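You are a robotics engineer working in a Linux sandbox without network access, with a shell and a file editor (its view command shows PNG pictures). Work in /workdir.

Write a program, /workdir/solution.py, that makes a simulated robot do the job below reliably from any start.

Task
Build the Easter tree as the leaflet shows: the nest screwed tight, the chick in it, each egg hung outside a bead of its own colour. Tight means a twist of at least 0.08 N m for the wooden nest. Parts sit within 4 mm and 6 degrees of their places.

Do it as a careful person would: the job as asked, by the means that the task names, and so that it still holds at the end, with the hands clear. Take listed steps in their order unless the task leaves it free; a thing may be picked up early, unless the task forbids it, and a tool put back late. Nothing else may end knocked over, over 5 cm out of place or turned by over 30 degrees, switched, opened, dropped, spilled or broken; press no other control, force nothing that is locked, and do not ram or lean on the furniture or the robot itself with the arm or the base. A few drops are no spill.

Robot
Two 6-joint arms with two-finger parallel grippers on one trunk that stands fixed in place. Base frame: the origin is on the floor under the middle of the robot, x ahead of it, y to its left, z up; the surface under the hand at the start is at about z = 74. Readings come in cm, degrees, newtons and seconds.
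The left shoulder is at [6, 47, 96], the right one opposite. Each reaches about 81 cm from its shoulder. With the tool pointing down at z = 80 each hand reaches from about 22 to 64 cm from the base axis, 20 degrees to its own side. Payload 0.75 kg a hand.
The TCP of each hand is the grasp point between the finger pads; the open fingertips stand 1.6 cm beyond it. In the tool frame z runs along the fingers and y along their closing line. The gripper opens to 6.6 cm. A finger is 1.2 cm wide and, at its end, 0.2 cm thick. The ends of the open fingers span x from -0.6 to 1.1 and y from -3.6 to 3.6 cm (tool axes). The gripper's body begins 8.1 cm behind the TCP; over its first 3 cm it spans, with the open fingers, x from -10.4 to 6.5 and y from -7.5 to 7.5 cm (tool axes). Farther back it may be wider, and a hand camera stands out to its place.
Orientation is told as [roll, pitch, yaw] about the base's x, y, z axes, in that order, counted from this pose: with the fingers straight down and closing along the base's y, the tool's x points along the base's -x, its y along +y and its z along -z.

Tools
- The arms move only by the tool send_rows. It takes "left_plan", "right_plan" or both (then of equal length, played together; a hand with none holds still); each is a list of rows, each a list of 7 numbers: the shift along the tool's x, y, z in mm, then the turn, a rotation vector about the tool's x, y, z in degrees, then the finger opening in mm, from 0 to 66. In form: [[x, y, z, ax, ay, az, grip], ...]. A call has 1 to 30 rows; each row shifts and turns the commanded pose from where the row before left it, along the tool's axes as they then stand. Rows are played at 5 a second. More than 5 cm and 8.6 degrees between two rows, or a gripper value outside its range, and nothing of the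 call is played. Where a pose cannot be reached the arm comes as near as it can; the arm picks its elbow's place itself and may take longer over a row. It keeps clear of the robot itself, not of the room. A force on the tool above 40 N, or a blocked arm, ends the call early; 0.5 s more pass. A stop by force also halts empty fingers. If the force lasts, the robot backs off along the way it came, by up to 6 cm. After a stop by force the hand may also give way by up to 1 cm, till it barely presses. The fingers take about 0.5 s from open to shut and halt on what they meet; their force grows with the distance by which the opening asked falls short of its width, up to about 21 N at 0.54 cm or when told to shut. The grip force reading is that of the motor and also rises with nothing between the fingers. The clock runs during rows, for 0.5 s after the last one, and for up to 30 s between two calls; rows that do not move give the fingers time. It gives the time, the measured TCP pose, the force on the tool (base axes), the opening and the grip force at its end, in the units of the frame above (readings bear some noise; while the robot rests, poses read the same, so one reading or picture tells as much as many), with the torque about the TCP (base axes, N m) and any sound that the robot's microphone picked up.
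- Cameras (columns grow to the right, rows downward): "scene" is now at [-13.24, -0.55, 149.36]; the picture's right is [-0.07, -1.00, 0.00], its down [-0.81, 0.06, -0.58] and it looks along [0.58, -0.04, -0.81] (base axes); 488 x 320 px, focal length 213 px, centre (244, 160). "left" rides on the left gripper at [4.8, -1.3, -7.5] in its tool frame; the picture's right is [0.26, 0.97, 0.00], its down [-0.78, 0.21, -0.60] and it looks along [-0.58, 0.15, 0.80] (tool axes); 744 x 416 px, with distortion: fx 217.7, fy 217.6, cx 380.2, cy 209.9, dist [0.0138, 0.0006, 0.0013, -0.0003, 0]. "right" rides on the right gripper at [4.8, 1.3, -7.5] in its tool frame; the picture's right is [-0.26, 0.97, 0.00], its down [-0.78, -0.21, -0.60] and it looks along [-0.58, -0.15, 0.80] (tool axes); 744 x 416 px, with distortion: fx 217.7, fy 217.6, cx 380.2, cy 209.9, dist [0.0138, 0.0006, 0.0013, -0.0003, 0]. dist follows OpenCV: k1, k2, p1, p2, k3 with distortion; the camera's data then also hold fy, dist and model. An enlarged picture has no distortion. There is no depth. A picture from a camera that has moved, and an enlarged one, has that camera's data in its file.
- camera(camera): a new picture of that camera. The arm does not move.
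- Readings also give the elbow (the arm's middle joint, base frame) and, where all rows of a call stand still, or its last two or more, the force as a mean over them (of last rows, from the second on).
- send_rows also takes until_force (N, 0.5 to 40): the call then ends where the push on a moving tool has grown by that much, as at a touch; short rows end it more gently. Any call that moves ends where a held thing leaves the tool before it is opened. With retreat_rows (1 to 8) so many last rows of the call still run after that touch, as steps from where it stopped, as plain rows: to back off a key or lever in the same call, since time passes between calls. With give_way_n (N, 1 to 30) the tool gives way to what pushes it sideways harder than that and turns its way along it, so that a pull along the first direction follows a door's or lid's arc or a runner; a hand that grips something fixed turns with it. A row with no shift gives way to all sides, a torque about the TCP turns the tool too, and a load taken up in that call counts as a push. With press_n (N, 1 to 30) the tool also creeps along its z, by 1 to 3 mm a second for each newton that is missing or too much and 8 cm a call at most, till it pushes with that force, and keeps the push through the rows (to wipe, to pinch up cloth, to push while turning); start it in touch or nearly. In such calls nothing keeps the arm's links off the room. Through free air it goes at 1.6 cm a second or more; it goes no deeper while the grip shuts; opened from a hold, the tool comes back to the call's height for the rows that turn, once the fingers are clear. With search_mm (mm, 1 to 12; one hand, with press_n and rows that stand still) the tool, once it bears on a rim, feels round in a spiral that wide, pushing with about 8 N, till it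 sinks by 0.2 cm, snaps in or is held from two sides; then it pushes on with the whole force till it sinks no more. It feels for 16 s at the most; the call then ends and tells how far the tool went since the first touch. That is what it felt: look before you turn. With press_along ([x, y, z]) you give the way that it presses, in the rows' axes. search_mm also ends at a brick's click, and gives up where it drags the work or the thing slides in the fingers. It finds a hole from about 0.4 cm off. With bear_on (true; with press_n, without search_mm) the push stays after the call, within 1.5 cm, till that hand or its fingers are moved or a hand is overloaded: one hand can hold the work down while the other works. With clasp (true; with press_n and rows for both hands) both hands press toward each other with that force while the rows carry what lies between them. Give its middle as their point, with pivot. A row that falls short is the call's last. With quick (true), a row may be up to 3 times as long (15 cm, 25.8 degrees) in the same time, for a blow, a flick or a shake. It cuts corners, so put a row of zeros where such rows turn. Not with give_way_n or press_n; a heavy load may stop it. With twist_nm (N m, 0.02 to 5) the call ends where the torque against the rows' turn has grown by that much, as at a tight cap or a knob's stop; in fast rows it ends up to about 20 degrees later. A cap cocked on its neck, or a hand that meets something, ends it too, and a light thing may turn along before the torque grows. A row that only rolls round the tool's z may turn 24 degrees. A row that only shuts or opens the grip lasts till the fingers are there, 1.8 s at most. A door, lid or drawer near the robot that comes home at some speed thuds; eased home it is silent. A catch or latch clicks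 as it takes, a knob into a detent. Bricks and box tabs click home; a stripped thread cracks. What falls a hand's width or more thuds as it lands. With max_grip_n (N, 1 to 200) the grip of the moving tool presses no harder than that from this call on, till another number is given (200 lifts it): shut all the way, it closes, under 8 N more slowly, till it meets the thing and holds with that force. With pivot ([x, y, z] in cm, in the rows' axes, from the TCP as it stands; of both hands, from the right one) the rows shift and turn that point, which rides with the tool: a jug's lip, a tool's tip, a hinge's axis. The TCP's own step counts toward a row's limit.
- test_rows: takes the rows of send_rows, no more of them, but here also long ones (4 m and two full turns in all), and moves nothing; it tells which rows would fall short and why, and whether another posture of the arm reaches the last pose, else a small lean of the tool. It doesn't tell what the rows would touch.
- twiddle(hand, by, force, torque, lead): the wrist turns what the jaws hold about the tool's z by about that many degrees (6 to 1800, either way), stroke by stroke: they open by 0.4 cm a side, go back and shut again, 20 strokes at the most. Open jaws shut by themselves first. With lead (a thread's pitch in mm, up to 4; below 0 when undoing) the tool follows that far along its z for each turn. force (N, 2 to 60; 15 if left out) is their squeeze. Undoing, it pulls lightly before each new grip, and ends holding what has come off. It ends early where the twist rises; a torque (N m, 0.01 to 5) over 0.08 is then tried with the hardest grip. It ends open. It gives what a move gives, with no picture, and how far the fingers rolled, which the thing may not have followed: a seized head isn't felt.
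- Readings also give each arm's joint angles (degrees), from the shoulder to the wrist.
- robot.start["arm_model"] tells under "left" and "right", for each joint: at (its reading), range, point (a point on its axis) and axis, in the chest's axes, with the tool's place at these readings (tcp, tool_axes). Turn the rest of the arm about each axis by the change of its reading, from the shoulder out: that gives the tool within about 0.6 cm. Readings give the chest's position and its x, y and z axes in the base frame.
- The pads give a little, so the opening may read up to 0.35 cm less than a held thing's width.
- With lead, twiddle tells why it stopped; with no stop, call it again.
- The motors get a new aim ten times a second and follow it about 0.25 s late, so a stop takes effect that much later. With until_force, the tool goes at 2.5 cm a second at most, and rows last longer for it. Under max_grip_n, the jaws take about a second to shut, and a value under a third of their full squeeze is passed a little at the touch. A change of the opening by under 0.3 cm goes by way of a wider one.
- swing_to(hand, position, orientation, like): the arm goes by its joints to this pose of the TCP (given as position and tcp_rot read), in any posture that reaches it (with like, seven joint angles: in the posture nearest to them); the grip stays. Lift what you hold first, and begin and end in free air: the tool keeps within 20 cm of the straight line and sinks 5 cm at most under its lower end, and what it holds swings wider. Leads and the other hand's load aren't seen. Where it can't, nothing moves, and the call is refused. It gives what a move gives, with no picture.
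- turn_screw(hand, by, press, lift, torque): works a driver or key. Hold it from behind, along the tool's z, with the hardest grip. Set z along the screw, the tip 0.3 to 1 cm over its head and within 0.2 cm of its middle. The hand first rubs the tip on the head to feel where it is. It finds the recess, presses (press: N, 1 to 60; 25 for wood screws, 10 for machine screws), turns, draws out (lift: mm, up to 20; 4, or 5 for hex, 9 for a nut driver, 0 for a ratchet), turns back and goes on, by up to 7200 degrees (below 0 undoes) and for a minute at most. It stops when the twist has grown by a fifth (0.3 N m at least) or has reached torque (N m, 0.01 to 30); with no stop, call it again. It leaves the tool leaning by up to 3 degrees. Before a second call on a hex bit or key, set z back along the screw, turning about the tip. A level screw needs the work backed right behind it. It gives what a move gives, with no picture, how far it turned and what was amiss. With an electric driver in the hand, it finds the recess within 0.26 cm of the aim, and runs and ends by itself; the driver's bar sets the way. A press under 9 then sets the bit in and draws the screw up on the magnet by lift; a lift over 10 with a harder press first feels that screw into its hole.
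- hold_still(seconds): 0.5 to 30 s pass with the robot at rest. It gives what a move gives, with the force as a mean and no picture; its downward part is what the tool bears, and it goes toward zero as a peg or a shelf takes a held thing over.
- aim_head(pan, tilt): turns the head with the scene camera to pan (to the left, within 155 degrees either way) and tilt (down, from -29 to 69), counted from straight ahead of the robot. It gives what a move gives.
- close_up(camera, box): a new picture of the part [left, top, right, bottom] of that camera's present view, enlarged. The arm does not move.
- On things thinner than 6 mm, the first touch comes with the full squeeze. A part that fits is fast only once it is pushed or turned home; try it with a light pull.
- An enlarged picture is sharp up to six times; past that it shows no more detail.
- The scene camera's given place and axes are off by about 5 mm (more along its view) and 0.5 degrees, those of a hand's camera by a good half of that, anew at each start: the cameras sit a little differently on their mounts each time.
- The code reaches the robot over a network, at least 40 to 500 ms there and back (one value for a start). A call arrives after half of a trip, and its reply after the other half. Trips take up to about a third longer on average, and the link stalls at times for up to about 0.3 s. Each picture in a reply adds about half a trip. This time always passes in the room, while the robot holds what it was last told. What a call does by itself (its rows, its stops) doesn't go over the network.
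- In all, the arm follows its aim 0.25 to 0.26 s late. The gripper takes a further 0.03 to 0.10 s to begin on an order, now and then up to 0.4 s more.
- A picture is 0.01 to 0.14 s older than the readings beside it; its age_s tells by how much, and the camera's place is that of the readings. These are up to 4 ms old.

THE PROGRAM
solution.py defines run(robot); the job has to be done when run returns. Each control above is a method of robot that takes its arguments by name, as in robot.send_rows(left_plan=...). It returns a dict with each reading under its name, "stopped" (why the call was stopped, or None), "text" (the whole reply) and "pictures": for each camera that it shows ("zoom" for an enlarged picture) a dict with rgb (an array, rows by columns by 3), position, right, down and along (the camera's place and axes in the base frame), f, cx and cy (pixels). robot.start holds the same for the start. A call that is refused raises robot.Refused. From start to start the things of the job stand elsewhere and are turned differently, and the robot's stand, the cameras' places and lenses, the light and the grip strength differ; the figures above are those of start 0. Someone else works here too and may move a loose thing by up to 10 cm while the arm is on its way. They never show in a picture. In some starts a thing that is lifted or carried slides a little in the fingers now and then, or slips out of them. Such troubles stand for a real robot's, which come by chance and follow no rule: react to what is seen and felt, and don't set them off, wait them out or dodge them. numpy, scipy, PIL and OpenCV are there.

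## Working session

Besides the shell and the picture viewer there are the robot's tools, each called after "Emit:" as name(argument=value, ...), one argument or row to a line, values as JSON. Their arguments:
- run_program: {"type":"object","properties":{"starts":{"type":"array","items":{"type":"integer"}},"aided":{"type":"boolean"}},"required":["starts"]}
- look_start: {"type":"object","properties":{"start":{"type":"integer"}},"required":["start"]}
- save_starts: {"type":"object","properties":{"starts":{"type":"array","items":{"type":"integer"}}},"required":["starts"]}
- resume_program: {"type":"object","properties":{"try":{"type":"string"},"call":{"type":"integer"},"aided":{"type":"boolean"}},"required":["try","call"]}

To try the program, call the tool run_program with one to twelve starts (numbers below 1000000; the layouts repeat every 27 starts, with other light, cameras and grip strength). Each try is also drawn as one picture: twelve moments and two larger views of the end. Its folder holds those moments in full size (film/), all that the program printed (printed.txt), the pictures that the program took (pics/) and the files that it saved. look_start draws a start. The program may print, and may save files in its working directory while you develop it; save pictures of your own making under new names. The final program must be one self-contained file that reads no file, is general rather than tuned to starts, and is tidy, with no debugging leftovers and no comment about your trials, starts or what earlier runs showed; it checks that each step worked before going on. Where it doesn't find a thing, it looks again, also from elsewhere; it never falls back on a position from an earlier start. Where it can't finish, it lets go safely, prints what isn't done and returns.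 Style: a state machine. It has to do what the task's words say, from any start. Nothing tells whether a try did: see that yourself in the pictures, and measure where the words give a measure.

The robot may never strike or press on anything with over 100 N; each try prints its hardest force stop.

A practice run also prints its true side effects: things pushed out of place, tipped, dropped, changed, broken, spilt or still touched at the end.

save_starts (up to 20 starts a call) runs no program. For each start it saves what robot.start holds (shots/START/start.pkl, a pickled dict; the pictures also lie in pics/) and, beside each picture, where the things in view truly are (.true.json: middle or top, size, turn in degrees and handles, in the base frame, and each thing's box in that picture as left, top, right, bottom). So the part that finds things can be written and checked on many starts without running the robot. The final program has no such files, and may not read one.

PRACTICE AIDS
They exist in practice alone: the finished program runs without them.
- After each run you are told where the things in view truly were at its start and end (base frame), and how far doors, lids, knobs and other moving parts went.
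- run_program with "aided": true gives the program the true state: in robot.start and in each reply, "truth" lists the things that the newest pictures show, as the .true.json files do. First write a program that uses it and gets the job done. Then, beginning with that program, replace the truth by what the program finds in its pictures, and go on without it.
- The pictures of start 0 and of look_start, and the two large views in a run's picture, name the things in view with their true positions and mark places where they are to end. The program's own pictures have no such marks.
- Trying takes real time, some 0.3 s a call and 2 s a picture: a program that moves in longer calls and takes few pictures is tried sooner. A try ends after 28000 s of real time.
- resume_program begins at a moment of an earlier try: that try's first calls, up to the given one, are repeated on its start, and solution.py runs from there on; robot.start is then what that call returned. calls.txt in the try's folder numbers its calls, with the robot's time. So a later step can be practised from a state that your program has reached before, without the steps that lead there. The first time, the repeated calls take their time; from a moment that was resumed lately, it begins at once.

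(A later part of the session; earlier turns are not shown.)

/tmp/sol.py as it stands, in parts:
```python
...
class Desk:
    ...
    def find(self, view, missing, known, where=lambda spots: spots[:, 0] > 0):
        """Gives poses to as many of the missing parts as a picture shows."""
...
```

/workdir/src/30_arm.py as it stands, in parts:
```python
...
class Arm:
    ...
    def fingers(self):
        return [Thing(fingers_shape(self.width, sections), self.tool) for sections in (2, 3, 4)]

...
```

```bash
cd /workdir && sleep 480; cat data/sim10.txt | cut -c1-170
```

```text
0/10 site [ 42. -16.] b40 h83 ok moves 27 cpu 36 worst 6 
1/10 site [ 43. -18.] b38 h87 ok moves 22 cpu 35 worst 6 
2/10 site [ 41. -17.] b40 h83 ok moves 36 cpu 51 worst 5 
3/10 site [ 45. -23.] b31 h77 ok moves 23 cpu 37 worst 5 
4/10 site [ 45. -22.] b32 h81 ok moves 25 cpu 30 worst 4  STUCK ['long trunk piece [72.  3.] t86']
5/10 site [ 43. -16.] b39 h170 ok moves 27 cpu 47 worst 6 
6/10 site [ 47. -21.] b31 h159 ok moves 27 cpu 44 worst 5 
7/10 site [ 44. -19.] b36 h162 ok moves 26 cpu 33 worst 5 
8/10 site [ 41. -14.] b43 h176 ok moves 25 cpu 42 worst 6  STUCK ['short trunk piece [73. 17.] t87']
9/10 site [ 47. -22.] b30 h161 ok moves 27 cpu 56 worst 5 
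10/10 site [ 42. -15.] b41 h90 ok moves 27 cpu 62 worst 9 
11/10 site [ 41. -16.] b41 h166 ok moves 22 cpu 32 worst 5 
12/10 site [ 43. -16.] b40 h83 ok moves 25 cpu 41 worst 5 
13/10 site [ 47. -23.] b30 h78 ok moves 25 cpu 45 worst 6 
14/10 site [ 44. -19.] b36 h166 ok moves 25 cpu 48 worst 5 
15/10 site [ 47. -22.] b31 h160 ok moves 32 cpu 77 worst 8 
16/10 site [ 42. -14.] b42 h173 ok moves 25 cpu 39 worst 5 
17/10 site [ 45. -17.] b37 h164 ok moves 28 cpu 55 worst 7 
18/10 site [ 43. -15.] b41 h172 ok moves 28 cpu 63 worst 9 
19/10 site [ 41. -13.] b43 h168 ok moves 27 cpu 52 worst 5 
20/10 site [ 42. -16.] b40 h166 ok moves 26 cpu 39 worst 5 
21/10 site [ 44. -15.] b40 h88 ok moves 24 cpu 42 worst 7 
22/10 site [ 46. -23.] b31 h85 ok moves 26 cpu 34 worst 7 
23/10 site [ 45. -18.] b36 h85 ok moves 24 cpu 32 worst 6 
24/10 site [ 42. -16.] b40 h172 ok moves 26 cpu 46 worst 6 
25/10 site [ 46. -22.] b31 h79 ok moves 24 cpu 38 worst 6 
26/10 site [ 44. -20.] b34 h162 ok moves 29 cpu 46 worst 5 
```

```bash
cd /workdir && grep -c PINCH data/sim_*_10.txt | grep -v ":0"; sed -n 10,32p data/sim_2_10.txt; grep -h "find.*trunk" runs/035_start89/log.txt | sed 's/.*purple egg[^;]*;//' | cut -c1-250; ls runs/035_start89/ov/*find.jpg; python3 - <<'E'
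import cv2,glob
f=sorted(glob.glob('/workdir/runs/035_start89/ov/*find.jpg'))[0]; im=cv2.imread(f); print(im.shape); cv2.imwrite('/workdir/pics/m.png',im[:, :im.shape[1]*6//10])
E
```

```text
data/sim_15_10.txt:1
right short trunk piece [48.  5.] t0 > seat [ 41. -17.] t0
  (moved)
!! Setback: the short trunk piece is not where it was seen
right short trunk piece [45.  4.] t0 > seat [ 41. -17.] t0
  (moved)
!! Setback: the short trunk piece is not where it was seen
left short trunk piece [48.  6.] t0 > set_down [48.  7.] t0
left short trunk piece [48.  7.] t0 > set_down [48.  7.] t0
left short trunk piece [47.  7.] t0 > set_down [48.  7.] t0
right short trunk piece [47.  7.] t0 > seat [ 41. -17.] t0
right short branch [34.  3.] t0 > seat [ 41. -17.] t0
right studded trunk piece [41.  2.] t0 > seat [ 41. -17.] t0
right shortest branch [ 34. -27.] t0 > seat [ 41. -17.] t0
left nest [42. 12.] t0 > set_down [34. -1.] t0
right nest [34. -1.] t0 > screw [ 41. -17.] t0
left chick [54.  1.] t0 > set_down [38.  3.] t0
right chick [38.  3.] t0 > nestle [ 41. -17.] t0
right pink egg [ 52. -30.] t1 > set_down [ 30. -35.] t0
right pink egg [ 30. -35.] t0 > hang [ 38. -29.] t23
right pink egg [ 59. -52.] t4 > set_down [ 38. -47.] t0
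  (moved)
!! Setback: the pink egg is not where it was seen
right pink egg [ 57. -47.] t4 > set_down [ 38. -47.] t0
 long trunk piece [54. 11.] t0 m21; short trunk piece [30. -6.] t0 m21; short trunk piece [73. 17.] t87 m4; studded trunk piece [55. 32.] t2 m15; nest [67. 23.] t0 m17
295    find short trunk piece NONE
301    find short trunk piece NONE; studded trunk piece [55. 32.] t0 m12
308    find short trunk piece NONE
315    find short trunk piece NONE; studded trunk piece [55. 32.] t1 m15
321    find short trunk piece NONE
327    find short trunk piece [42. 37.] t0 m10
runs/035_start89/ov/0040_find.jpg
runs/035_start89/ov/0295_find.jpg
runs/035_start89/ov/0301_find.jpg
runs/035_start89/ov/0308_find.jpg
runs/035_start89/ov/0315_find.jpg
runs/035_start89/ov/0321_find.jpg
runs/035_start89/ov/0327_find.jpg
(584, 1497, 3)
```

View /workdir/pics/m.png

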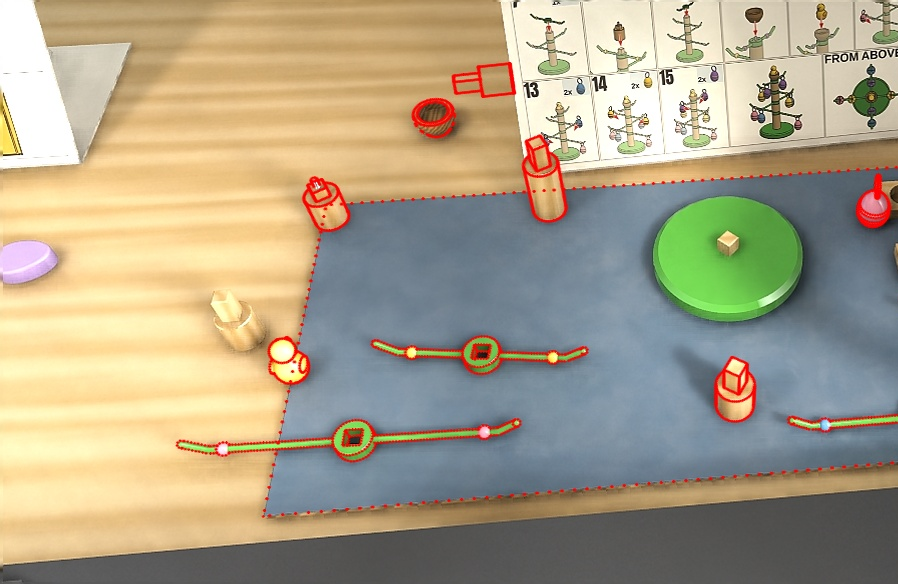

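```bash
cd /workdir && tools/lint; tools/bk r036
```

```text
(no output)
```

Emit:
run_program(
  starts=[118,134,109,110,112,114,115,119,120,122,124,125],
)

```text
start 118: the program ran to its end; ended at 1542 s after 1043 calls; force stops 0; side effects: none; picture: runs/036_start118/film.png
truly, at the start (base frame, cm): long trunk piece middle [40.1, 32.5, 75.6], turned -178.0 degrees; longest branch middle [27.7, 3.0, 75.7], turned -90.0 degrees; hanging egg middle [41.4, -57.5, 75.3], turned 21.0 degrees; hanging egg middle [44.0, -40.8, 77.8], turned -90.0 degrees; short trunk piece middle [30.3, 21.1, 77.7], turned -7.0 degrees; long branch middle [27.7, -27.0, 75.7], turned -90.0 degrees; hanging egg middle [62.0, -47.5, 77.1], turned 142.0 degrees; hanging egg middle [28.1, -42.1, 77.7], turned 0.0 degrees; short trunk piece middle [37.9, 21.9, 77.7], turned 175.0 degrees; short branch middle [34.0, 3.0, 75.7], turned -90.0 degrees; hanging egg middle [50.7, -58.7, 77.1], turned 66.0 degrees; hanging egg middle [33.5, -49.8, 77.7], turned 1.0 degrees; studded trunk piece middle [40.6, 4.2, 77.3], turned -34.0 degrees; shortest branch middle [36.8, -34.2, 75.7], turned -75.0 degrees; hanging egg middle [48.2, -57.1, 75.3], turned 178.0 degrees; hanging egg middle [48.0, -29.4, 77.7], turned -108.0 degrees
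truly, at the end (base frame, cm): long trunk piece middle [43.2, -16.9, 81.4], turned 179.0 degrees; longest branch middle [43.1, -16.9, 84.4], turned -93.0 degrees; hanging egg middle [43.7, -5.4, 81.3], turned -19.0 degrees; hanging egg middle [42.5, -28.5, 81.3], turned -174.0 degrees; short trunk piece middle [43.2, -16.9, 87.6], turned -3.0 degrees; long branch middle [43.2, -16.9, 88.9], turned 176.0 degrees; hanging egg middle [33.5, -16.2, 85.9], turned 89.0 degrees; hanging egg middle [52.5, -17.6, 85.9], turned -78.0 degrees; short trunk piece middle [43.2, -16.9, 92.2], turned 177.0 degrees; short branch middle [43.2, -16.9, 93.5], turned -95.0 degrees; hanging egg middle [42.5, -24.0, 90.5], turned -169.0 degrees; hanging egg middle [43.8, -9.7, 90.5], turned 163.0 degrees; studded trunk piece middle [43.2, -16.9, 96.4], turned 87.0 degrees; shortest branch middle [43.2, -16.9, 98.1], turned 179.0 degrees; hanging egg middle [48.5, -17.0, 95.1], turned 90.0 degrees; hanging egg middle [37.9, -16.8, 95.1], turned 88.0 degrees

start 134: the program ran to its end; ended at 893 s after 613 calls; force stops 0; side effects: et nest is still touched; et branch is still touched; picture: runs/036_start134/film.png
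truly, at the start (base frame, cm): long trunk piece middle [43.5, 32.2, 78.7], turned 28.0 degrees; longest branch middle [35.4, 15.4, 75.7], turned -89.0 degrees; hanging egg middle [42.5, -48.2, 77.7], turned -139.0 degrees; hanging egg middle [62.1, -54.7, 77.1], turned 170.0 degrees; short trunk piece middle [50.9, 16.0, 77.7], turned -155.0 degrees; long branch middle [32.0, -29.4, 75.7], turned -102.0 degrees; hanging egg middle [45.6, -32.2, 77.7], turned -40.0 degrees; hanging egg middle [39.8, -42.7, 77.7], turned 56.0 degrees; short trunk piece middle [42.1, 26.4, 77.7], turned -15.0 degrees; short branch middle [43.0, 12.7, 75.7], turned -89.0 degrees; hanging egg middle [57.0, -35.4, 77.8], turned -90.0 degrees; hanging egg middle [67.8, -38.1, 75.3], turned 62.0 degrees; studded trunk piece middle [56.6, 22.3, 77.3], turned 129.0 degrees; shortest branch middle [39.0, -27.0, 75.7], turned -90.0 degrees; hanging egg middle [48.2, -57.5, 75.3], turned -15.0 degrees; hanging egg middle [45.6, -40.4, 77.7], turned -120.0 degrees
truly, at the end (base frame, cm): long trunk piece middle [42.7, -17.9, 81.4], turned 74.0 degrees; longest branch middle [42.7, -17.9, 84.4], turned -17.0 degrees; hanging egg middle [62.1, -54.7, 77.1], turned 170.0 degrees; short trunk piece middle [42.7, -17.8, 87.6], turned -108.0 degrees; hanging egg middle [39.8, -42.7, 77.7], turned 56.0 degrees; short trunk piece middle [42.8, -17.8, 92.2], turned -20.0 degrees; short branch middle [42.8, -17.8, 93.6], turned -21.0 degrees; hanging egg middle [67.8, -38.1, 75.3], turned 62.0 degrees; studded trunk piece middle [42.8, -17.7, 96.4], turned 69.0 degrees; shortest branch middle [42.9, -17.7, 98.2], turned -112.0 degrees; hanging egg middle [48.2, -57.5, 75.3], turned -15.0 degrees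; wooden chick middle [67.2, 29.9, 76.2], turned 129.0 degrees; wooden nest middle [34.1, -5.7, 76.5], turned 171.0 degrees; project board middle [45.5, -12.0, 74.9], turned -90.0 degrees; tree foot middle [42.7, -17.9, 76.5], turned -14.0 degrees; yellow gift box right front ear middle [32.0, 63.5, 74.1], turned to -0.0 degrees (shut 90.0, open 0.0)
truly, parts that move: yellow gift box right front ear turns from 90 (shut) to 0 (open) degrees: -0 at the start, -0 to -0 on the way, -0 at the end

start 109: the program ran to its end; ended at 1290 s after 961 calls; force stops 0; side effects: none; picture: runs/036_start109/film.png
truly, at the start (base frame, cm): long trunk piece middle [42.4, 8.5, 79.2], turned -19.0 degrees; longest branch middle [27.7, -2.0, 75.7], turned -90.0 degrees; hanging egg middle [32.1, -14.6, 77.7], turned -92.0 degrees; hanging egg middle [65.7, -45.9, 77.1], turned -18.0 degrees; short trunk piece middle [48.5, 9.6, 77.7], turned -177.0 degrees; long branch middle [27.7, -32.0, 75.7], turned -90.0 degrees; hanging egg middle [47.6, -45.4, 77.7], turned 140.0 degrees; hanging egg middle [30.7, -47.7, 77.7], turned -52.0 degrees; short trunk piece middle [43.5, -1.8, 77.7], turned -5.0 degrees; short branch middle [34.0, -2.0, 75.7], turned -90.0 degrees; hanging egg middle [50.2, -61.0, 77.1], turned 9.0 degrees; hanging egg middle [39.4, -52.4, 77.7], turned 167.0 degrees; studded trunk piece middle [33.4, 17.7, 77.3], turned -88.0 degrees; shortest branch middle [34.0, -32.0, 75.7], turned -90.0 degrees; hanging egg middle [59.2, -60.1, 77.1], turned 8.0 degrees; hanging egg middle [58.5, -51.1, 77.1], turned -130.0 degrees
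truly, at the end (base frame, cm): long trunk piece middle [44.5, -17.4, 81.4], turned 88.0 degrees; longest branch middle [44.5, -17.4, 84.4], turned -92.0 degrees; hanging egg middle [44.7, -5.7, 81.3], turned -178.0 degrees; hanging egg middle [44.2, -29.1, 81.3], turned -7.0 degrees; long branch middle [44.5, -17.4, 89.0], turned 178.0 degrees; hanging egg middle [54.1, -17.8, 85.9], turned 90.0 degrees; hanging egg middle [34.8, -17.0, 85.9], turned 95.0 degrees; short trunk piece middle [44.5, -17.4, 87.6], turned 88.0 degrees; short branch middle [44.5, -17.4, 93.5], turned -92.0 degrees; hanging egg middle [44.2, -24.5, 90.5], turned 180.0 degrees; hanging egg middle [44.8, -10.1, 90.5], turned 178.0 degrees; studded trunk piece middle [44.5, -17.4, 96.4], turned -89.0 degrees; shortest branch middle [44.5, -17.4, 98.1], turned 0.0 degrees; hanging egg middle [39.3, -17.3, 95.1], turned 88.0 degrees; wooden chick middle [44.7, -17.0, 101.8], turned 168.0 degrees; wooden nest middle [44.5, -17.4, 99.5], turned 39.0 degrees

start 110: the program ran to its end; ended at 1341 s after 1025 calls; force stops 0; side effects: none; picture: runs/036_start110/film.png
truly, at the start (base frame, cm): long trunk piece middle [58.4, 28.0, 78.7], turned 74.0 degrees; longest branch middle [27.7, 3.0, 75.7], turned -90.0 degrees; hanging egg middle [52.0, -30.0, 77.8], turned -90.0 degrees; hanging egg middle [58.5, -52.1, 77.1], turned 149.0 degrees; short trunk piece middle [41.0, 25.4, 77.7], turned 3.0 degrees; long branch middle [29.1, -28.4, 75.7], turned 89.0 degrees; hanging egg middle [43.5, -25.1, 77.7], turned 173.0 degrees; hanging egg middle [59.8, -45.0, 77.1], turned 80.0 degrees; short trunk piece middle [38.9, 32.5, 77.1], turned -156.0 degrees; short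 branch middle [34.0, 3.0, 75.7], turned -90.0 degrees; hanging egg middle [35.3, -41.9, 77.7], turned -13.0 degrees; hanging egg middle [65.3, -36.7, 77.1], turned -8.0 degrees; studded trunk piece middle [41.0, 2.4, 77.3], turned 79.0 degrees; shortest branch middle [34.0, -27.0, 75.7], turned -90.0 degrees; hanging egg middle [43.1, -59.0, 77.1], turned -90.0 degrees; hanging egg middle [44.0, -30.0, 77.8], turned -90.0 degrees
truly, at the end (base frame, cm): long trunk piece middle [41.3, -15.9, 81.4], turned 169.0 degrees; longest branch middle [41.3, -15.9, 84.4], turned -12.0 degrees; hanging egg middle [52.7, -18.2, 81.3], turned -92.0 degrees; hanging egg middle [29.9, -13.6, 81.3], turned 96.0 degrees; short trunk piece middle [41.3, -15.9, 87.6], turned 79.0 degrees; long branch middle [41.3, -15.9, 88.9], turned -103.0 degrees; hanging egg middle [39.1, -25.3, 85.9], turned 157.0 degrees; hanging egg middle [43.4, -6.5, 85.9], turned -35.0 degrees; short trunk piece middle [41.3, -15.9, 92.2], turned -100.0 degrees; short branch middle [41.3, -15.9, 93.5], turned -11.0 degrees; hanging egg middle [34.4, -14.5, 90.5], turned -100.0 degrees; hanging egg middle [48.3, -17.3, 90.5], turned 79.0 degrees; studded trunk piece middle [41.3, -15.9, 96.4], turned 172.0 degrees; shortest branch middle [41.3, -15.9, 98.1], turned -100.0 degrees; hanging egg middle [42.2, -10.7, 95.1], turned -13.0 degrees; hanging egg middle [40.4, -20.8, 95.1], turned 171.0 degrees

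start 112: the program ran to its end; ended at 1230 s after 1013 calls; force stops 0; side effects: none; picture: runs/036_start112/film.png
truly, at the start (base frame, cm): long trunk piece middle [54.5, -3.4, 79.2], turned 100.0 degrees; longest branch middle [27.7, -7.0, 75.7], turned -90.0 degrees; hanging egg middle [65.3, -49.2, 77.1], turned 27.0 degrees; hanging egg middle [54.0, -35.2, 77.7], turned 103.0 degrees; short trunk piece middle [56.9, 3.4, 77.7], turned 4.0 degrees; long branch middle [27.7, -37.0, 75.7], turned -90.0 degrees; hanging egg middle [66.0, -57.0, 77.1], turned 98.0 degrees; hanging egg middle [41.4, -59.5, 77.7], turned 126.0 degrees; short trunk piece middle [63.5, 12.8, 77.1], turned -161.0 degrees; short branch middle [34.0, -7.0, 75.7], turned -90.0 degrees; hanging egg middle [47.6, -42.5, 77.7], turned -131.0 degrees; hanging egg middle [32.6, -51.0, 77.7], turned -102.0 degrees; studded trunk piece middle [47.2, -5.3, 77.3], turned 2.0 degrees; shortest branch middle [34.0, -37.0, 75.7], turned -90.0 degrees; hanging egg middle [36.6, -65.4, 77.1], turned 15.0 degrees; hanging egg middle [58.9, -67.3, 77.1], turned -118.0 degrees
truly, at the end (base frame, cm): long trunk piece middle [46.1, -21.9, 81.4], turned 166.0 degrees; longest branch middle [46.1, -21.9, 84.4], turned -103.0 degrees; hanging egg middle [48.7, -10.6, 81.3], turned -6.0 degrees; hanging egg middle [43.5, -33.3, 81.3], turned 169.0 degrees; short trunk piece middle [46.1, -21.9, 87.6], turned 77.0 degrees; long branch middle [46.1, -21.9, 88.9], turned 165.0 degrees; hanging egg middle [55.4, -24.4, 85.9], turned -101.0 degrees; hanging egg middle [36.9, -19.5, 85.9], turned -90.0 degrees; short trunk piece middle [46.1, -21.9, 92.2], turned 167.0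 degrees; short branch middle [46.1, -21.9, 93.5], turned -104.0 degrees; hanging egg middle [47.9, -14.9, 90.5], turned -17.0 degrees; hanging egg middle [44.3, -29.0, 90.5], turned 163.0 degrees; studded trunk piece middle [46.1, -21.9, 96.4], turned 79.0 degrees; shortest branch middle [46.1, -21.9, 98.1], turned -13.0 degrees; hanging egg middle [51.3, -23.1, 95.1], turned 80.0 degrees; hanging egg middle [41.1, -20.8, 95.1], turned -103.0 degrees

start 114: the program ran to its end; ended at 1542 s after 1061 calls; force stops 0; side effects: none; picture: runs/036_start114/film.png
truly, at the start (base frame, cm): long trunk piece middle [47.3, 13.8, 79.2], turned 176.0 degrees; longest branch middle [37.1, 10.1, 75.7], turned -97.0 degrees; hanging egg middle [56.5, -35.6, 77.3], turned 20.0 degrees; short trunk piece middle [68.9, 20.2, 77.4], turned 128.0 degrees; long branch middle [37.7, -32.0, 75.7], turned -90.0 degrees; hanging egg middle [37.7, -11.1, 77.7], turned 5.0 degrees; short trunk piece middle [59.9, -2.9, 77.7], turned 74.0 degrees; short branch middle [44.0, -2.0, 75.7], turned -90.0 degrees; hanging egg middle [50.3, -33.3, 77.7], turned -6.0 degrees; hanging egg middle [41.2, -52.0, 77.7], turned -13.0 degrees; studded trunk piece middle [56.3, 14.9, 77.3], turned -20.0 degrees; shortest branch middle [44.0, -32.0, 75.7], turned -90.0 degrees; hanging egg middle [63.6, -31.5, 77.7], turned 90.0 degrees; hanging egg middle [44.3, -45.8, 77.7], turned 43.0 degrees; wooden chick middle [49.9, -2.3, 76.8], turned 78.0 degrees; wooden nest middle [64.9, 9.3, 75.8], turned -143.0 degrees
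truly, at the end (base frame, cm): long trunk piece middle [46.9, -21.7, 81.4], turned 158.0 degrees; longest branch middle [46.9, -21.7, 84.4], turned -24.0 degrees; hanging egg middle [36.3, -17.1, 81.3], turned -119.0 degrees; hanging egg middle [57.5, -26.3, 81.3], turned -96.0 degrees; short trunk piece middle [46.9, -21.7, 92.2], turned -113.0 degrees; long branch middle [46.9, -21.7, 89.0], turned 65.0 degrees; hanging egg middle [50.9, -12.9, 85.9], turned 155.0 degrees; hanging egg middle [42.9, -30.5, 85.9], turned 151.0 degrees; short trunk piece middle [46.9, -21.7, 87.6], turned 66.0 degrees; short branch middle [46.9, -21.7, 93.5], turned -23.0 degrees; hanging egg middle [40.4, -18.9, 90.5], turned 82.0 degrees; hanging egg middle [53.2, -24.4, 90.5], turned 68.0 degrees; studded trunk piece middle [46.9, -21.7, 96.4], turned -23.0 degrees; shortest branch middle [46.9, -21.7, 98.1], turned -114.0 degrees; hanging egg middle [49.0, -17.0, 95.1], turned -26.0 degrees; hanging egg middle [44.7, -26.5, 95.1], turned -27.0 degrees

start 115: the program ran to its end; ended at 1432 s after 1091 calls; force stops 0; side effects: none; picture: runs/036_start115/film.png
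truly, at the start (base frame, cm): long trunk piece middle [53.7, 26.7, 79.2], turned -40.0 degrees; longest branch middle [32.7, 3.0, 75.7], turned -90.0 degrees; hanging egg middle [63.2, -37.5, 77.1], turned -70.0 degrees; hanging egg middle [43.3, -50.6, 77.7], turned 66.0 degrees; short trunk piece middle [63.9, 17.0, 77.4], turned 23.0 degrees; long branch middle [32.7, -27.0, 75.7], turned -90.0 degrees; hanging egg middle [57.0, -46.2, 77.8], turned -90.0 degrees; hanging egg middle [53.6, -53.3, 77.1], turned -96.0 degrees; short trunk piece middle [43.5, 24.5, 77.7], turned -156.0 degrees; short branch middle [39.0, 3.0, 75.7], turned -90.0 degrees; hanging egg middle [70.3, -52.9, 77.1], turned 79.0 degrees; hanging egg middle [34.3, -42.3, 77.7], turned -116.0 degrees; studded trunk piece middle [50.3, 13.9, 77.3], turned 71.0 degrees; shortest branch middle [39.0, -27.0, 75.7], turned -90.0 degrees; hanging egg middle [59.5, -57.7, 75.3], turned -180.0 degrees; hanging egg middle [42.0, -44.4, 77.7], turned -6.0 degrees
truly, at the end (base frame, cm): long trunk piece middle [43.9, -18.8, 81.4], turned -15.0 degrees; longest branch middle [43.9, -18.8, 84.4], turned -16.0 degrees; hanging egg middle [55.0, -22.1, 81.3], turned 67.0 degrees; hanging egg middle [32.7, -15.5, 81.3], turned -103.0 degrees; short trunk piece middle [43.9, -18.8, 87.6], turned 74.0 degrees; long branch middle [43.9, -18.8, 88.9], turned 76.0 degrees; hanging egg middle [46.1, -9.5, 85.9], turned -15.0 degrees; hanging egg middle [41.6, -28.2, 85.9], turned -12.0 degrees; short trunk piece middle [43.9, -18.8, 92.2], turned -104.0 degrees; short branch middle [43.8, -18.8, 93.5], turned -13.0 degrees; hanging egg middle [36.9, -17.2, 90.5], turned 76.0 degrees; hanging egg middle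 [50.8, -20.3, 90.5], turned -103.0 degrees; studded trunk piece middle [43.8, -18.8, 96.4], turned 166.0 degrees; shortest branch middle [43.8, -18.8, 98.1], turned -105.0 degrees; hanging egg middle [42.5, -23.8, 95.1], turned -20.0 degrees; hanging egg middle [45.2, -13.7, 95.1], turned 165.0 degrees

start 119: the program ran to its end; ended at 1545 s after 1129 calls; force stops 0; side effects: none; picture: runs/036_start119/film.png
truly, at the start (base frame, cm): long trunk piece middle [47.2, 1.8, 79.2], turned 160.0 degrees; longest branch middle [27.7, 3.0, 75.7], turned -90.0 degrees; hanging egg middle [48.6, -27.6, 77.7], turned 55.0 degrees; hanging egg middle [47.8, -50.3, 77.7], turned 80.0 degrees; short trunk piece middle [72.0, 24.5, 77.1], turned -141.0 degrees; long branch middle [26.7, -38.7, 75.7], turned -85.0 degrees; hanging egg middle [38.9, -40.4, 77.7], turned 80.0 degrees; hanging egg middle [35.3, -46.3, 77.7], turned 108.0 degrees; short trunk piece middle [41.8, 1.7, 77.7], turned -110.0 degrees; short branch middle [34.0, 3.0, 75.7], turned -90.0 degrees; hanging egg middle [56.7, -46.3, 77.7], turned -81.0 degrees; hanging egg middle [32.8, -39.8, 77.7], turned 10.0 degrees; studded trunk piece middle [51.7, 30.3, 76.7], turned 122.0 degrees; shortest branch middle [34.0, -27.0, 75.7], turned -90.0 degrees; hanging egg middle [63.9, -39.9, 77.1], turned 55.0 degrees; hanging egg middle [40.2, -46.9, 77.7], turned 80.0 degrees
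truly, at the end (base frame, cm): long trunk piece middle [42.3, -14.9, 81.4], turned 170.0 degrees; longest branch middle [42.3, -14.9, 84.4], turned 171.0 degrees; hanging egg middle [30.7, -13.2, 81.3], turned -101.0 degrees; hanging egg middle [53.8, -16.6, 81.3], turned -112.0 degrees; short trunk piece middle [42.3, -14.9, 92.2], turned -97.0 degrees; long branch middle [42.3, -14.9, 89.0], turned 83.0 degrees; hanging egg middle [43.4, -5.3, 85.9], turned 172.0 degrees; hanging egg middle [41.1, -24.4, 85.9], turned 169.0 degrees; short trunk piece middle [42.3, -14.9, 87.6], turned -9.0 degrees; short branch middle [42.2, -14.9, 93.5], turned -8.0 degrees; hanging egg middle [35.2, -14.0, 90.5], turned -96.0 degrees; hanging egg middle [49.4, -15.9, 90.5], turned 92.0 degrees; studded trunk piece middle [42.2, -14.9, 96.4], turned 173.0 degrees; shortest branch middle [42.2, -14.9, 98.1], turned -99.0 degrees; hanging egg middle [43.1, -9.7, 95.1], turned -11.0 degrees; hanging egg middle [41.4, -20.1, 95.1], turned -8.0 degrees

start 120: the program ran to its end; ended at 1469 s after 992 calls; force stops 0; side effects: none; picture: runs/036_start120/film.png
truly, at the start (base frame, cm): long trunk piece middle [42.3, 21.7, 79.2], turned -85.0 degrees; longest branch middle [27.7, 3.0, 75.7], turned -90.0 degrees; hanging egg middle [32.3, -15.2, 77.7], turned -4.0 degrees; hanging egg middle [35.7, -43.5, 77.7], turned 9.0 degrees; short trunk piece middle [35.6, 17.9, 77.7], turned 83.0 degrees; long branch middle [27.7, -27.0, 75.7], turned -90.0 degrees; hanging egg middle [39.4, -57.1, 77.1], turned 152.0 degrees; hanging egg middle [61.7, -39.9, 77.1], turned 118.0 degrees; short trunk piece middle [49.0, 21.4, 77.7], turned 117.0 degrees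; short branch middle [34.0, 3.0, 75.7], turned -90.0 degrees; hanging egg middle [48.4, -49.4, 77.7], turned 26.0 degrees; hanging egg middle [39.0, -31.2, 77.7], turned -127.0 degrees; studded trunk piece middle [52.6, 9.7, 77.3], turned 1.0 degrees; shortest branch middle [34.0, -27.0, 75.7], turned -90.0 degrees; hanging egg middle [56.6, -57.5, 75.3], turned 17.0 degrees; hanging egg middle [49.2, -25.3, 77.7], turned -110.0 degrees
truly, at the end (base frame, cm): long trunk piece middle [43.0, -15.9, 81.4], turned -100.0 degrees; longest branch middle [43.0, -15.9, 84.4], turned -10.0 degrees; hanging egg middle [31.5, -13.8, 81.3], turned -101.0 degrees; hanging egg middle [54.2, -17.9, 81.3], turned -80.0 degrees; short trunk piece middle [43.0, -15.9, 87.6], turned 79.0 degrees; long branch middle [43.0, -15.9, 88.9], turned -100.0 degrees; hanging egg middle [41.3, -25.4, 85.9], turned -13.0 degrees; hanging egg middle [44.7, -6.4, 85.9], turned -10.0 degrees; short trunk piece middle [43.0, -15.9, 92.2], turned 171.0 degrees; short branch middle [43.0, -15.9, 93.5], turned -8.0 degrees; hanging egg middle [50.2, -17.0, 90.5], turned -98.0 degrees; hanging egg middle [36.2, -14.9, 90.5], turned 85.0 degrees; studded trunk piece middle [43.0, -15.9, 96.4], turned -8.0 degrees; shortest branch middle [43.0, -15.9, 98.1], turned 81.0 degrees; hanging egg middle [43.9, -10.8, 95.1], turned -9.0 degrees; hanging egg middle [42.1, -21.1, 95.1], turned 169.0 degrees

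start 122: the program ran to its end; ended at 1394 s after 946 calls; force stops 0; side effects: none; picture: runs/036_start122/film.png
truly, at the start (base frame, cm): long trunk piece middle [40.1, 26.7, 75.6], turned 6.0 degrees; longest branch middle [32.7, -2.0, 75.7], turned -90.0 degrees; hanging egg middle [41.0, -47.8, 77.7], turned 170.0 degrees; hanging egg middle [45.6, -33.6, 77.7], turned 90.0 degrees; short trunk piece middle [56.0, 27.0, 75.6], turned 1.0 degrees; long branch middle [32.7, -32.0, 75.7], turned -90.0 degrees; hanging egg middle [59.2, -31.3, 77.7], turned -13.0 degrees; hanging egg middle [67.9, -53.3, 77.1], turned 60.0 degrees; short trunk piece middle [43.5, 12.3, 77.7], turned -167.0 degrees; short branch middle [39.0, -2.0, 75.7], turned -90.0 degrees; hanging egg middle [61.4, -57.4, 77.1], turned -53.0 degrees; hanging egg middle [49.4, -55.4, 77.7], turned -62.0 degrees; studded trunk piece middle [63.9, 13.5, 76.7], turned 7.0 degrees; shortest branch middle [39.0, -32.0, 75.7], turned -90.0 degrees; hanging egg middle [67.3, -44.2, 77.1], turned 179.0 degrees; hanging egg middle [51.9, -30.9, 77.7], turned 103.0 degrees
truly, at the end (base frame, cm): long trunk piece middle [45.1, -19.3, 81.4], turned -109.0 degrees; longest branch middle [45.1, -19.3, 84.4], turned -20.0 degrees; hanging egg middle [55.8, -23.3, 81.3], turned -102.0 degrees; hanging egg middle [34.2, -15.3, 81.3], turned -110.0 degrees; short trunk piece middle [45.1, -19.3, 92.2], turned 72.0 degrees; long branch middle [45.1, -19.3, 89.0], turned 72.0 degrees; hanging egg middle [42.1, -28.4, 85.9], turned -20.0 degrees; hanging egg middle [48.1, -10.1, 85.9], turned -16.0 degrees; short trunk piece middle [45.1, -19.3, 87.6], turned -109.0 degrees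; short branch middle [45.1, -19.3, 93.5], turned -18.0 degrees; hanging egg middle [38.3, -17.1, 90.5], turned -109.0 degrees; studded trunk piece middle [45.1, -19.3, 96.4], turned 73.0 degrees; shortest branch middle [45.1, -19.3, 98.1], turned -106.0 degrees; hanging egg middle [46.5, -14.5, 95.1], turned 164.0 degrees; hanging egg middle [43.7, -24.3, 95.1], turned 151.0 degrees; wooden chick middle [45.3, -19.3, 101.8], turned 29.0 degrees

start 124: the program ran to its end; ended at 1474 s after 1050 calls; force stops 0; side effects: none; picture: runs/036_start124/film.png
truly, at the start (base frame, cm): long trunk piece middle [50.4, 18.9, 79.2], turned -110.0 degrees; longest branch middle [27.7, 3.0, 75.7], turned -90.0 degrees; hanging egg middle [52.0, -30.0, 77.8], turned -90.0 degrees; hanging egg middle [37.6, -40.0, 77.7], turned 82.0 degrees; short trunk piece middle [50.1, 12.2, 77.7], turned -111.0 degrees; long branch middle [27.7, -27.0, 75.7], turned -90.0 degrees; hanging egg middle [68.3, -44.6, 77.1], turned 159.0 degrees; hanging egg middle [31.7, -44.2, 77.7], turned 65.0 degrees; short trunk piece middle [61.5, 25.9, 75.6], turned -85.0 degrees; short branch middle [36.6, 9.9, 75.7], turned 97.0 degrees; hanging egg middle [32.8, -11.0, 77.7], turned 47.0 degrees; hanging egg middle [40.8, -56.0, 77.1], turned -21.0 degrees; studded trunk piece middle [46.2, 2.5, 77.3], turned 157.0 degrees; shortest branch middle [34.0, -27.0, 75.7], turned -90.0 degrees; hanging egg middle [38.2, -47.6, 77.7], turned -46.0 degrees; hanging egg middle [61.8, -36.2, 77.1], turned -35.0 degrees
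truly, at the end (base frame, cm): long trunk piece middle [41.8, -14.5, 81.4], turned -101.0 degrees; longest branch middle [41.8, -14.4, 84.4], turned -11.0 degrees; hanging egg middle [53.3, -16.6, 81.3], turned -101.0 degrees; hanging egg middle [30.4, -12.3, 81.3], turned -84.0 degrees; short trunk piece middle [41.8, -14.4, 87.6], turned -11.0 degrees; long branch middle [41.8, -14.4, 88.9], turned 78.0 degrees; hanging egg middle [39.8, -23.7, 85.9], turned 143.0 degrees; hanging egg middle [43.9, -5.0, 85.9], turned 164.0 degrees; short trunk piece middle [41.8, -14.4, 92.2], turned -9.0 degrees; short branch middle [41.8, -14.4, 93.5], turned 169.0 degrees; hanging egg middle [48.9, -15.9, 90.5], turned -81.0 degrees; hanging egg middle [34.7, -13.1, 90.5], turned 77.0 degrees; studded trunk piece middle [41.8, -14.5, 96.4], turned -98.0 degrees; shortest branch middle [41.8, -14.5, 98.1], turned -100.0 degrees; hanging egg middle [40.9, -19.6, 95.1], turned -10.0 degrees; hanging egg middle [42.7, -9.4, 95.1], turned 169.0 degrees

start 125: the program ran to its end; ended at 1511 s after 1200 calls; force stops 0; side effects: none; picture: runs/036_start125/film.png
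truly, at the start (base frame, cm): long trunk piece middle [61.5, 21.3, 79.2], turned 92.0 degrees; longest branch middle [32.7, 3.0, 75.7], turned -90.0 degrees; hanging egg middle [53.3, -30.1, 77.7], turned -164.0 degrees; hanging egg middle [48.0, -57.5, 77.1], turned -80.0 degrees; short trunk piece middle [43.0, 15.8, 77.7], turned 101.0 degrees; long branch middle [32.7, -27.0, 75.7], turned -90.0 degrees; hanging egg middle [42.9, -49.8, 77.7], turned -76.0 degrees; hanging egg middle [53.4, -35.6, 77.7], turned -168.0 degrees; short trunk piece middle [53.7, 21.5, 77.7], turned -79.0 degrees; short branch middle [39.0, 3.0, 75.7], turned -90.0 degrees; hanging egg middle [69.2, -43.1, 77.1], turned 55.0 degrees; hanging egg middle [48.5, -50.6, 77.7], turned -165.0 degrees; studded trunk piece middle [45.6, 6.0, 77.3], turned 108.0 degrees; shortest branch middle [39.0, -27.0, 75.7], turned -90.0 degrees; hanging egg middle [40.3, -41.0, 77.7], turned 152.0 degrees; hanging egg middle [68.4, -38.1, 75.3], turned -94.0 degrees
truly, at the end (base frame, cm): long trunk piece middle [44.9, -17.4, 81.4], turned 74.0 degrees; longest branch middle [44.9, -17.4, 84.4], turned -16.0 degrees; hanging egg middle [56.1, -20.7, 81.3], turned -86.0 degrees; hanging egg middle [33.7, -14.0, 81.3], turned 78.0 degrees; short trunk piece middle [44.9, -17.4, 87.6], turned 164.0 degrees; long branch middle [44.9, -17.3, 88.9], turned 73.0 degrees; hanging egg middle [42.1, -26.5, 85.9], turned -18.0 degrees; hanging egg middle [47.8, -8.1, 85.9], turned -32.0 degrees; short trunk piece middle [44.9, -17.3, 92.2], turned -106.0 degrees; short branch middle [44.9, -17.3, 93.5], turned -17.0 degrees; hanging egg middle [51.6, -19.4, 90.5], turned 73.0 degrees; hanging egg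 middle [38.2, -15.3, 90.5], turned -106.0 degrees; studded trunk piece middle [44.9, -17.3, 96.4], turned 164.0 degrees; shortest branch middle [44.9, -17.3, 98.1], turned -108.0 degrees; hanging egg middle [43.3, -22.4, 95.1], turned 162.0 degrees; hanging egg middle [46.5, -12.5, 95.1], turned 162.0 degrees
```

```bash
cd /workdir; tools/sm 036 8; awk '$1>=560' runs/036_start134/log.txt | grep -v "fit \(gauge\|orient\)\|CHOOSE\|CLEAR" | cut -c1-170 | head -50
```

```text
036_start109 ['961 END built 18'] t=1287 cpu=151 appr 24 down 4 att 13 search 2 room 0
036_start110 ['1025 END built 18'] t=1339 cpu=169 appr 25 down 5 att 16 search 0 room 0
      753 !! the fingers missed the pink egg
036_start112 ['1013 END built 18'] t=1229 cpu=153 appr 27 down 5 att 14 search 0 room 0
      134 !! the longest branch is not where it was seen
      147 !! the longest branch is not where it was seen
      160 !! the longest branch is not where it was seen
036_start114 ['1061 END built 18'] t=1539 cpu=171 appr 30 down 7 att 15 search 0 room 0
      148 !! the pink egg is not where it was seen
036_start115 ['1091 END built 18'] t=1430 cpu=157 appr 28 down 7 att 16 search 0 room 0
036_start118 ['1043 END built 18'] t=1538 cpu=173 appr 27 down 6 att 14 search 0 room 0
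036_start119 ['1129 END built 18'] t=1542 cpu=176 appr 24 down 5 att 16 search 1 room 0
      151 !! the longest branch has slid in the fingers
036_start120 ['992 END built 18'] t=1466 cpu=158 appr 25 down 5 att 11 search 0 room 0
      721 !! the right arm does not reach
036_start122 ['946 END built 18'] t=1391 cpu=165 appr 24 down 5 att 11 search 0 room 0
036_start124 ['1050 END built 18'] t=1470 cpu=151 appr 26 down 7 att 13 search 0 room 0
036_start125 ['1200 END built 18'] t=1510 cpu=204 appr 32 down 11 att 18 search 2 room 0
036_start134 ['613 END built 8'] t=893 cpu=96 appr 17 down 9 att 10 search 0 room 0
      601 !! the right arm fell short
      603 !! the right arm fell short
      605 !! the right arm fell short
      608 !! the right arm does not reach
      611 !! the right arm does not reach
      613 !! the right arm fell short
561    fit locate nest sup 0.78 [-0.05  0.    0.04 -0.03 -0.03  0.  ]
566    grip 0 4.0
567    grip 0 4.0
568 CARRY t=834 cpu=92 
569    fit weigh_up sup 0.79 n 122  [-0.09  0.03 -0.07 -0.73  0.55  0.73]
571    fit weigh_up sup 0.74 n 122  [ 0.01 -0.   -0.01 -0.02 -0.15  0.02]
571 SET_DOWN t=838 cpu=92 
574    fit weigh_up sup 0.67 n 122  [-0.    0.    0.    0.02 -0.12 -0.02]
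577    grip 5.4 5.4
578 SURVEY t=847 cpu=92 
586 APPROACH t=852 cpu=95 right nest at [39. -1.] t0 w4.2 p0 tool h0 t0 -> screw [ 43. -18.] t0 tool h-96 t0
590    fit locate nest sup 0.93 [-0.15 -0.28 -0.13 -0.01 -0.03  0.  ]
590 TAKE t=866 cpu=95 
592    fit locate nest sup 0.82 [ 0.04  0.09  0.03  0.04  0.02 -0.  ]
597    grip 0 3.66
598    grip 0 3.66
599 CARRY t=880 cpu=95 
600    fit weigh_up sup 0.32 n 87  [ 0.01 -0.01 -0.19 -0.11 -6.35 -0.  ]
600    fit weigh_up sup 0.44 n 89  [  0.02   0.08  -0.63  -5.13 -15.24  -0.51]
600    fit weigh_up sup 0.37 n 85  [ -0.13   0.07  -0.61  -1.47 -32.     0.36]
600    fit weigh_up sup 0.38 n 85  [-0.22  0.06 -0.37 -1.96  1.18 -0.91]
600    fit weigh_up sup 0.81 n 141  [ -1.35  -0.01  -1.29   0.29 -10.74  -0.35]
601    < send_rows {} None right hand out of reach, approached as far as the arm can: row 7 (row 7: joint 2 at its end (1 is at the shoulder); short by 0.3 cm and 3.0 deg
601    short [-0.82 -1.81  0.16  1.58 12.49  2.63] [  47.39   70.79   27.57   21.98  105.83 -124.91] [  2.83 -10.58  16.55  -9.78 -14.91  -0.45] [ -9.5 -10.    2.1]
601 !! Setback: the right arm fell short
601 RECOVER t=883 cpu=95 
602    fit weigh_up sup 0.74 n 140  [-0.03 -0.01 -0.05  1.67 -0.09 -1.62]
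603    < send_rows {} None right hand out of reach, approached as far as the arm can: row 2 (row 2: joint 2 at its end (1 is at the shoulder); short by 0.2 cm and 3.0 deg
603    short [-0.69 -1.78  0.6  -0.59 10.96  2.44] [  47.13   70.33   29.91   22.74  105.21 -125.55] [  2.22 -11.07  18.89  -7.96 -16.6   -2.43] [3.  2.4 2.2]
603 !! Setback: the right arm fell short
603 RECOVER t=885 cpu=95 
604    fit weigh_up sup 0.69 n 140  [ 0.03 -0.    0.01  0.12  0.16 -0.11]
605    < send_rows {} None right hand out of reach, approached as far as the arm can: row 4 (row 4: joint 2 at its end (1 is at the shoulder); short by 0.4 cm and 3.0 deg
605    short [ 0.01 -0.66  0.78 -0.55  6.14  1.9 ] [  46.02   70.11   32.64   25.36  107.08 -127.32] [  1.11 -11.29  21.62  -5.41 -14.91  -4.35] [1.  1.8 1.3]
605 !! Setback: the right arm fell short
605 RECOVER t=887 cpu=95 
606    fit weigh_up sup 0.31 n 125  [ 0.43 -0.01  0.27  0.03  2.94  0.03]
606    fit weigh_up sup 0.71 n 157  [ -1.21   0.    -1.35  -0.52 -11.17   0.25]
607    < send_rows {} None right hand out of reach, approached as far as the arm can: row 1 (row 1: joint 2 at its end (1 is at the shoulder); short by 0.4 cm and 1.0 deg
607    short [ 2.09  0.61 -0.84  0.24 -5.31  2.04] [  46.12   70.34   32.77   25.31  107.25 -127.52] [ -0.26 -10.48  21.75   3.18  -7.32  -1.94] [-4.4 -3.4  4. ]
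607 SET_DOWN t=888 cpu=96 
608 !! Setback: the right arm does not reach
608 RECOVER t=888 cpu=96 
609    fit weigh_up sup 0.72 n 157  [-0.03  0.01 -0.06  0.2  -0.39 -0.13]
610    < send_rows {} None right hand out of reach, approached as far as the arm can: row 2 (row 2: joint 2 at its end (1 is at the shoulder); short by 0.7 cm and 1.0 deg
610    short [ 2.23  0.91 -0.33  0.62 -5.49  1.96] [  46.17   70.12   34.27   24.63  106.32 -127.92] [ -0.31 -10.7   23.28   2.92  -8.11  -2.39] [2.1 2.4 2.3]
610 SET_DOWN t=891 cpu=96 
611 !! Setback: the right arm does not reach
611 RECOVER t=891 cpu=96 
612    fit weigh_up sup 0.71 n 157  [-0.07  0.01 -0.24  0.45 -1.46 -0.3 ]
```

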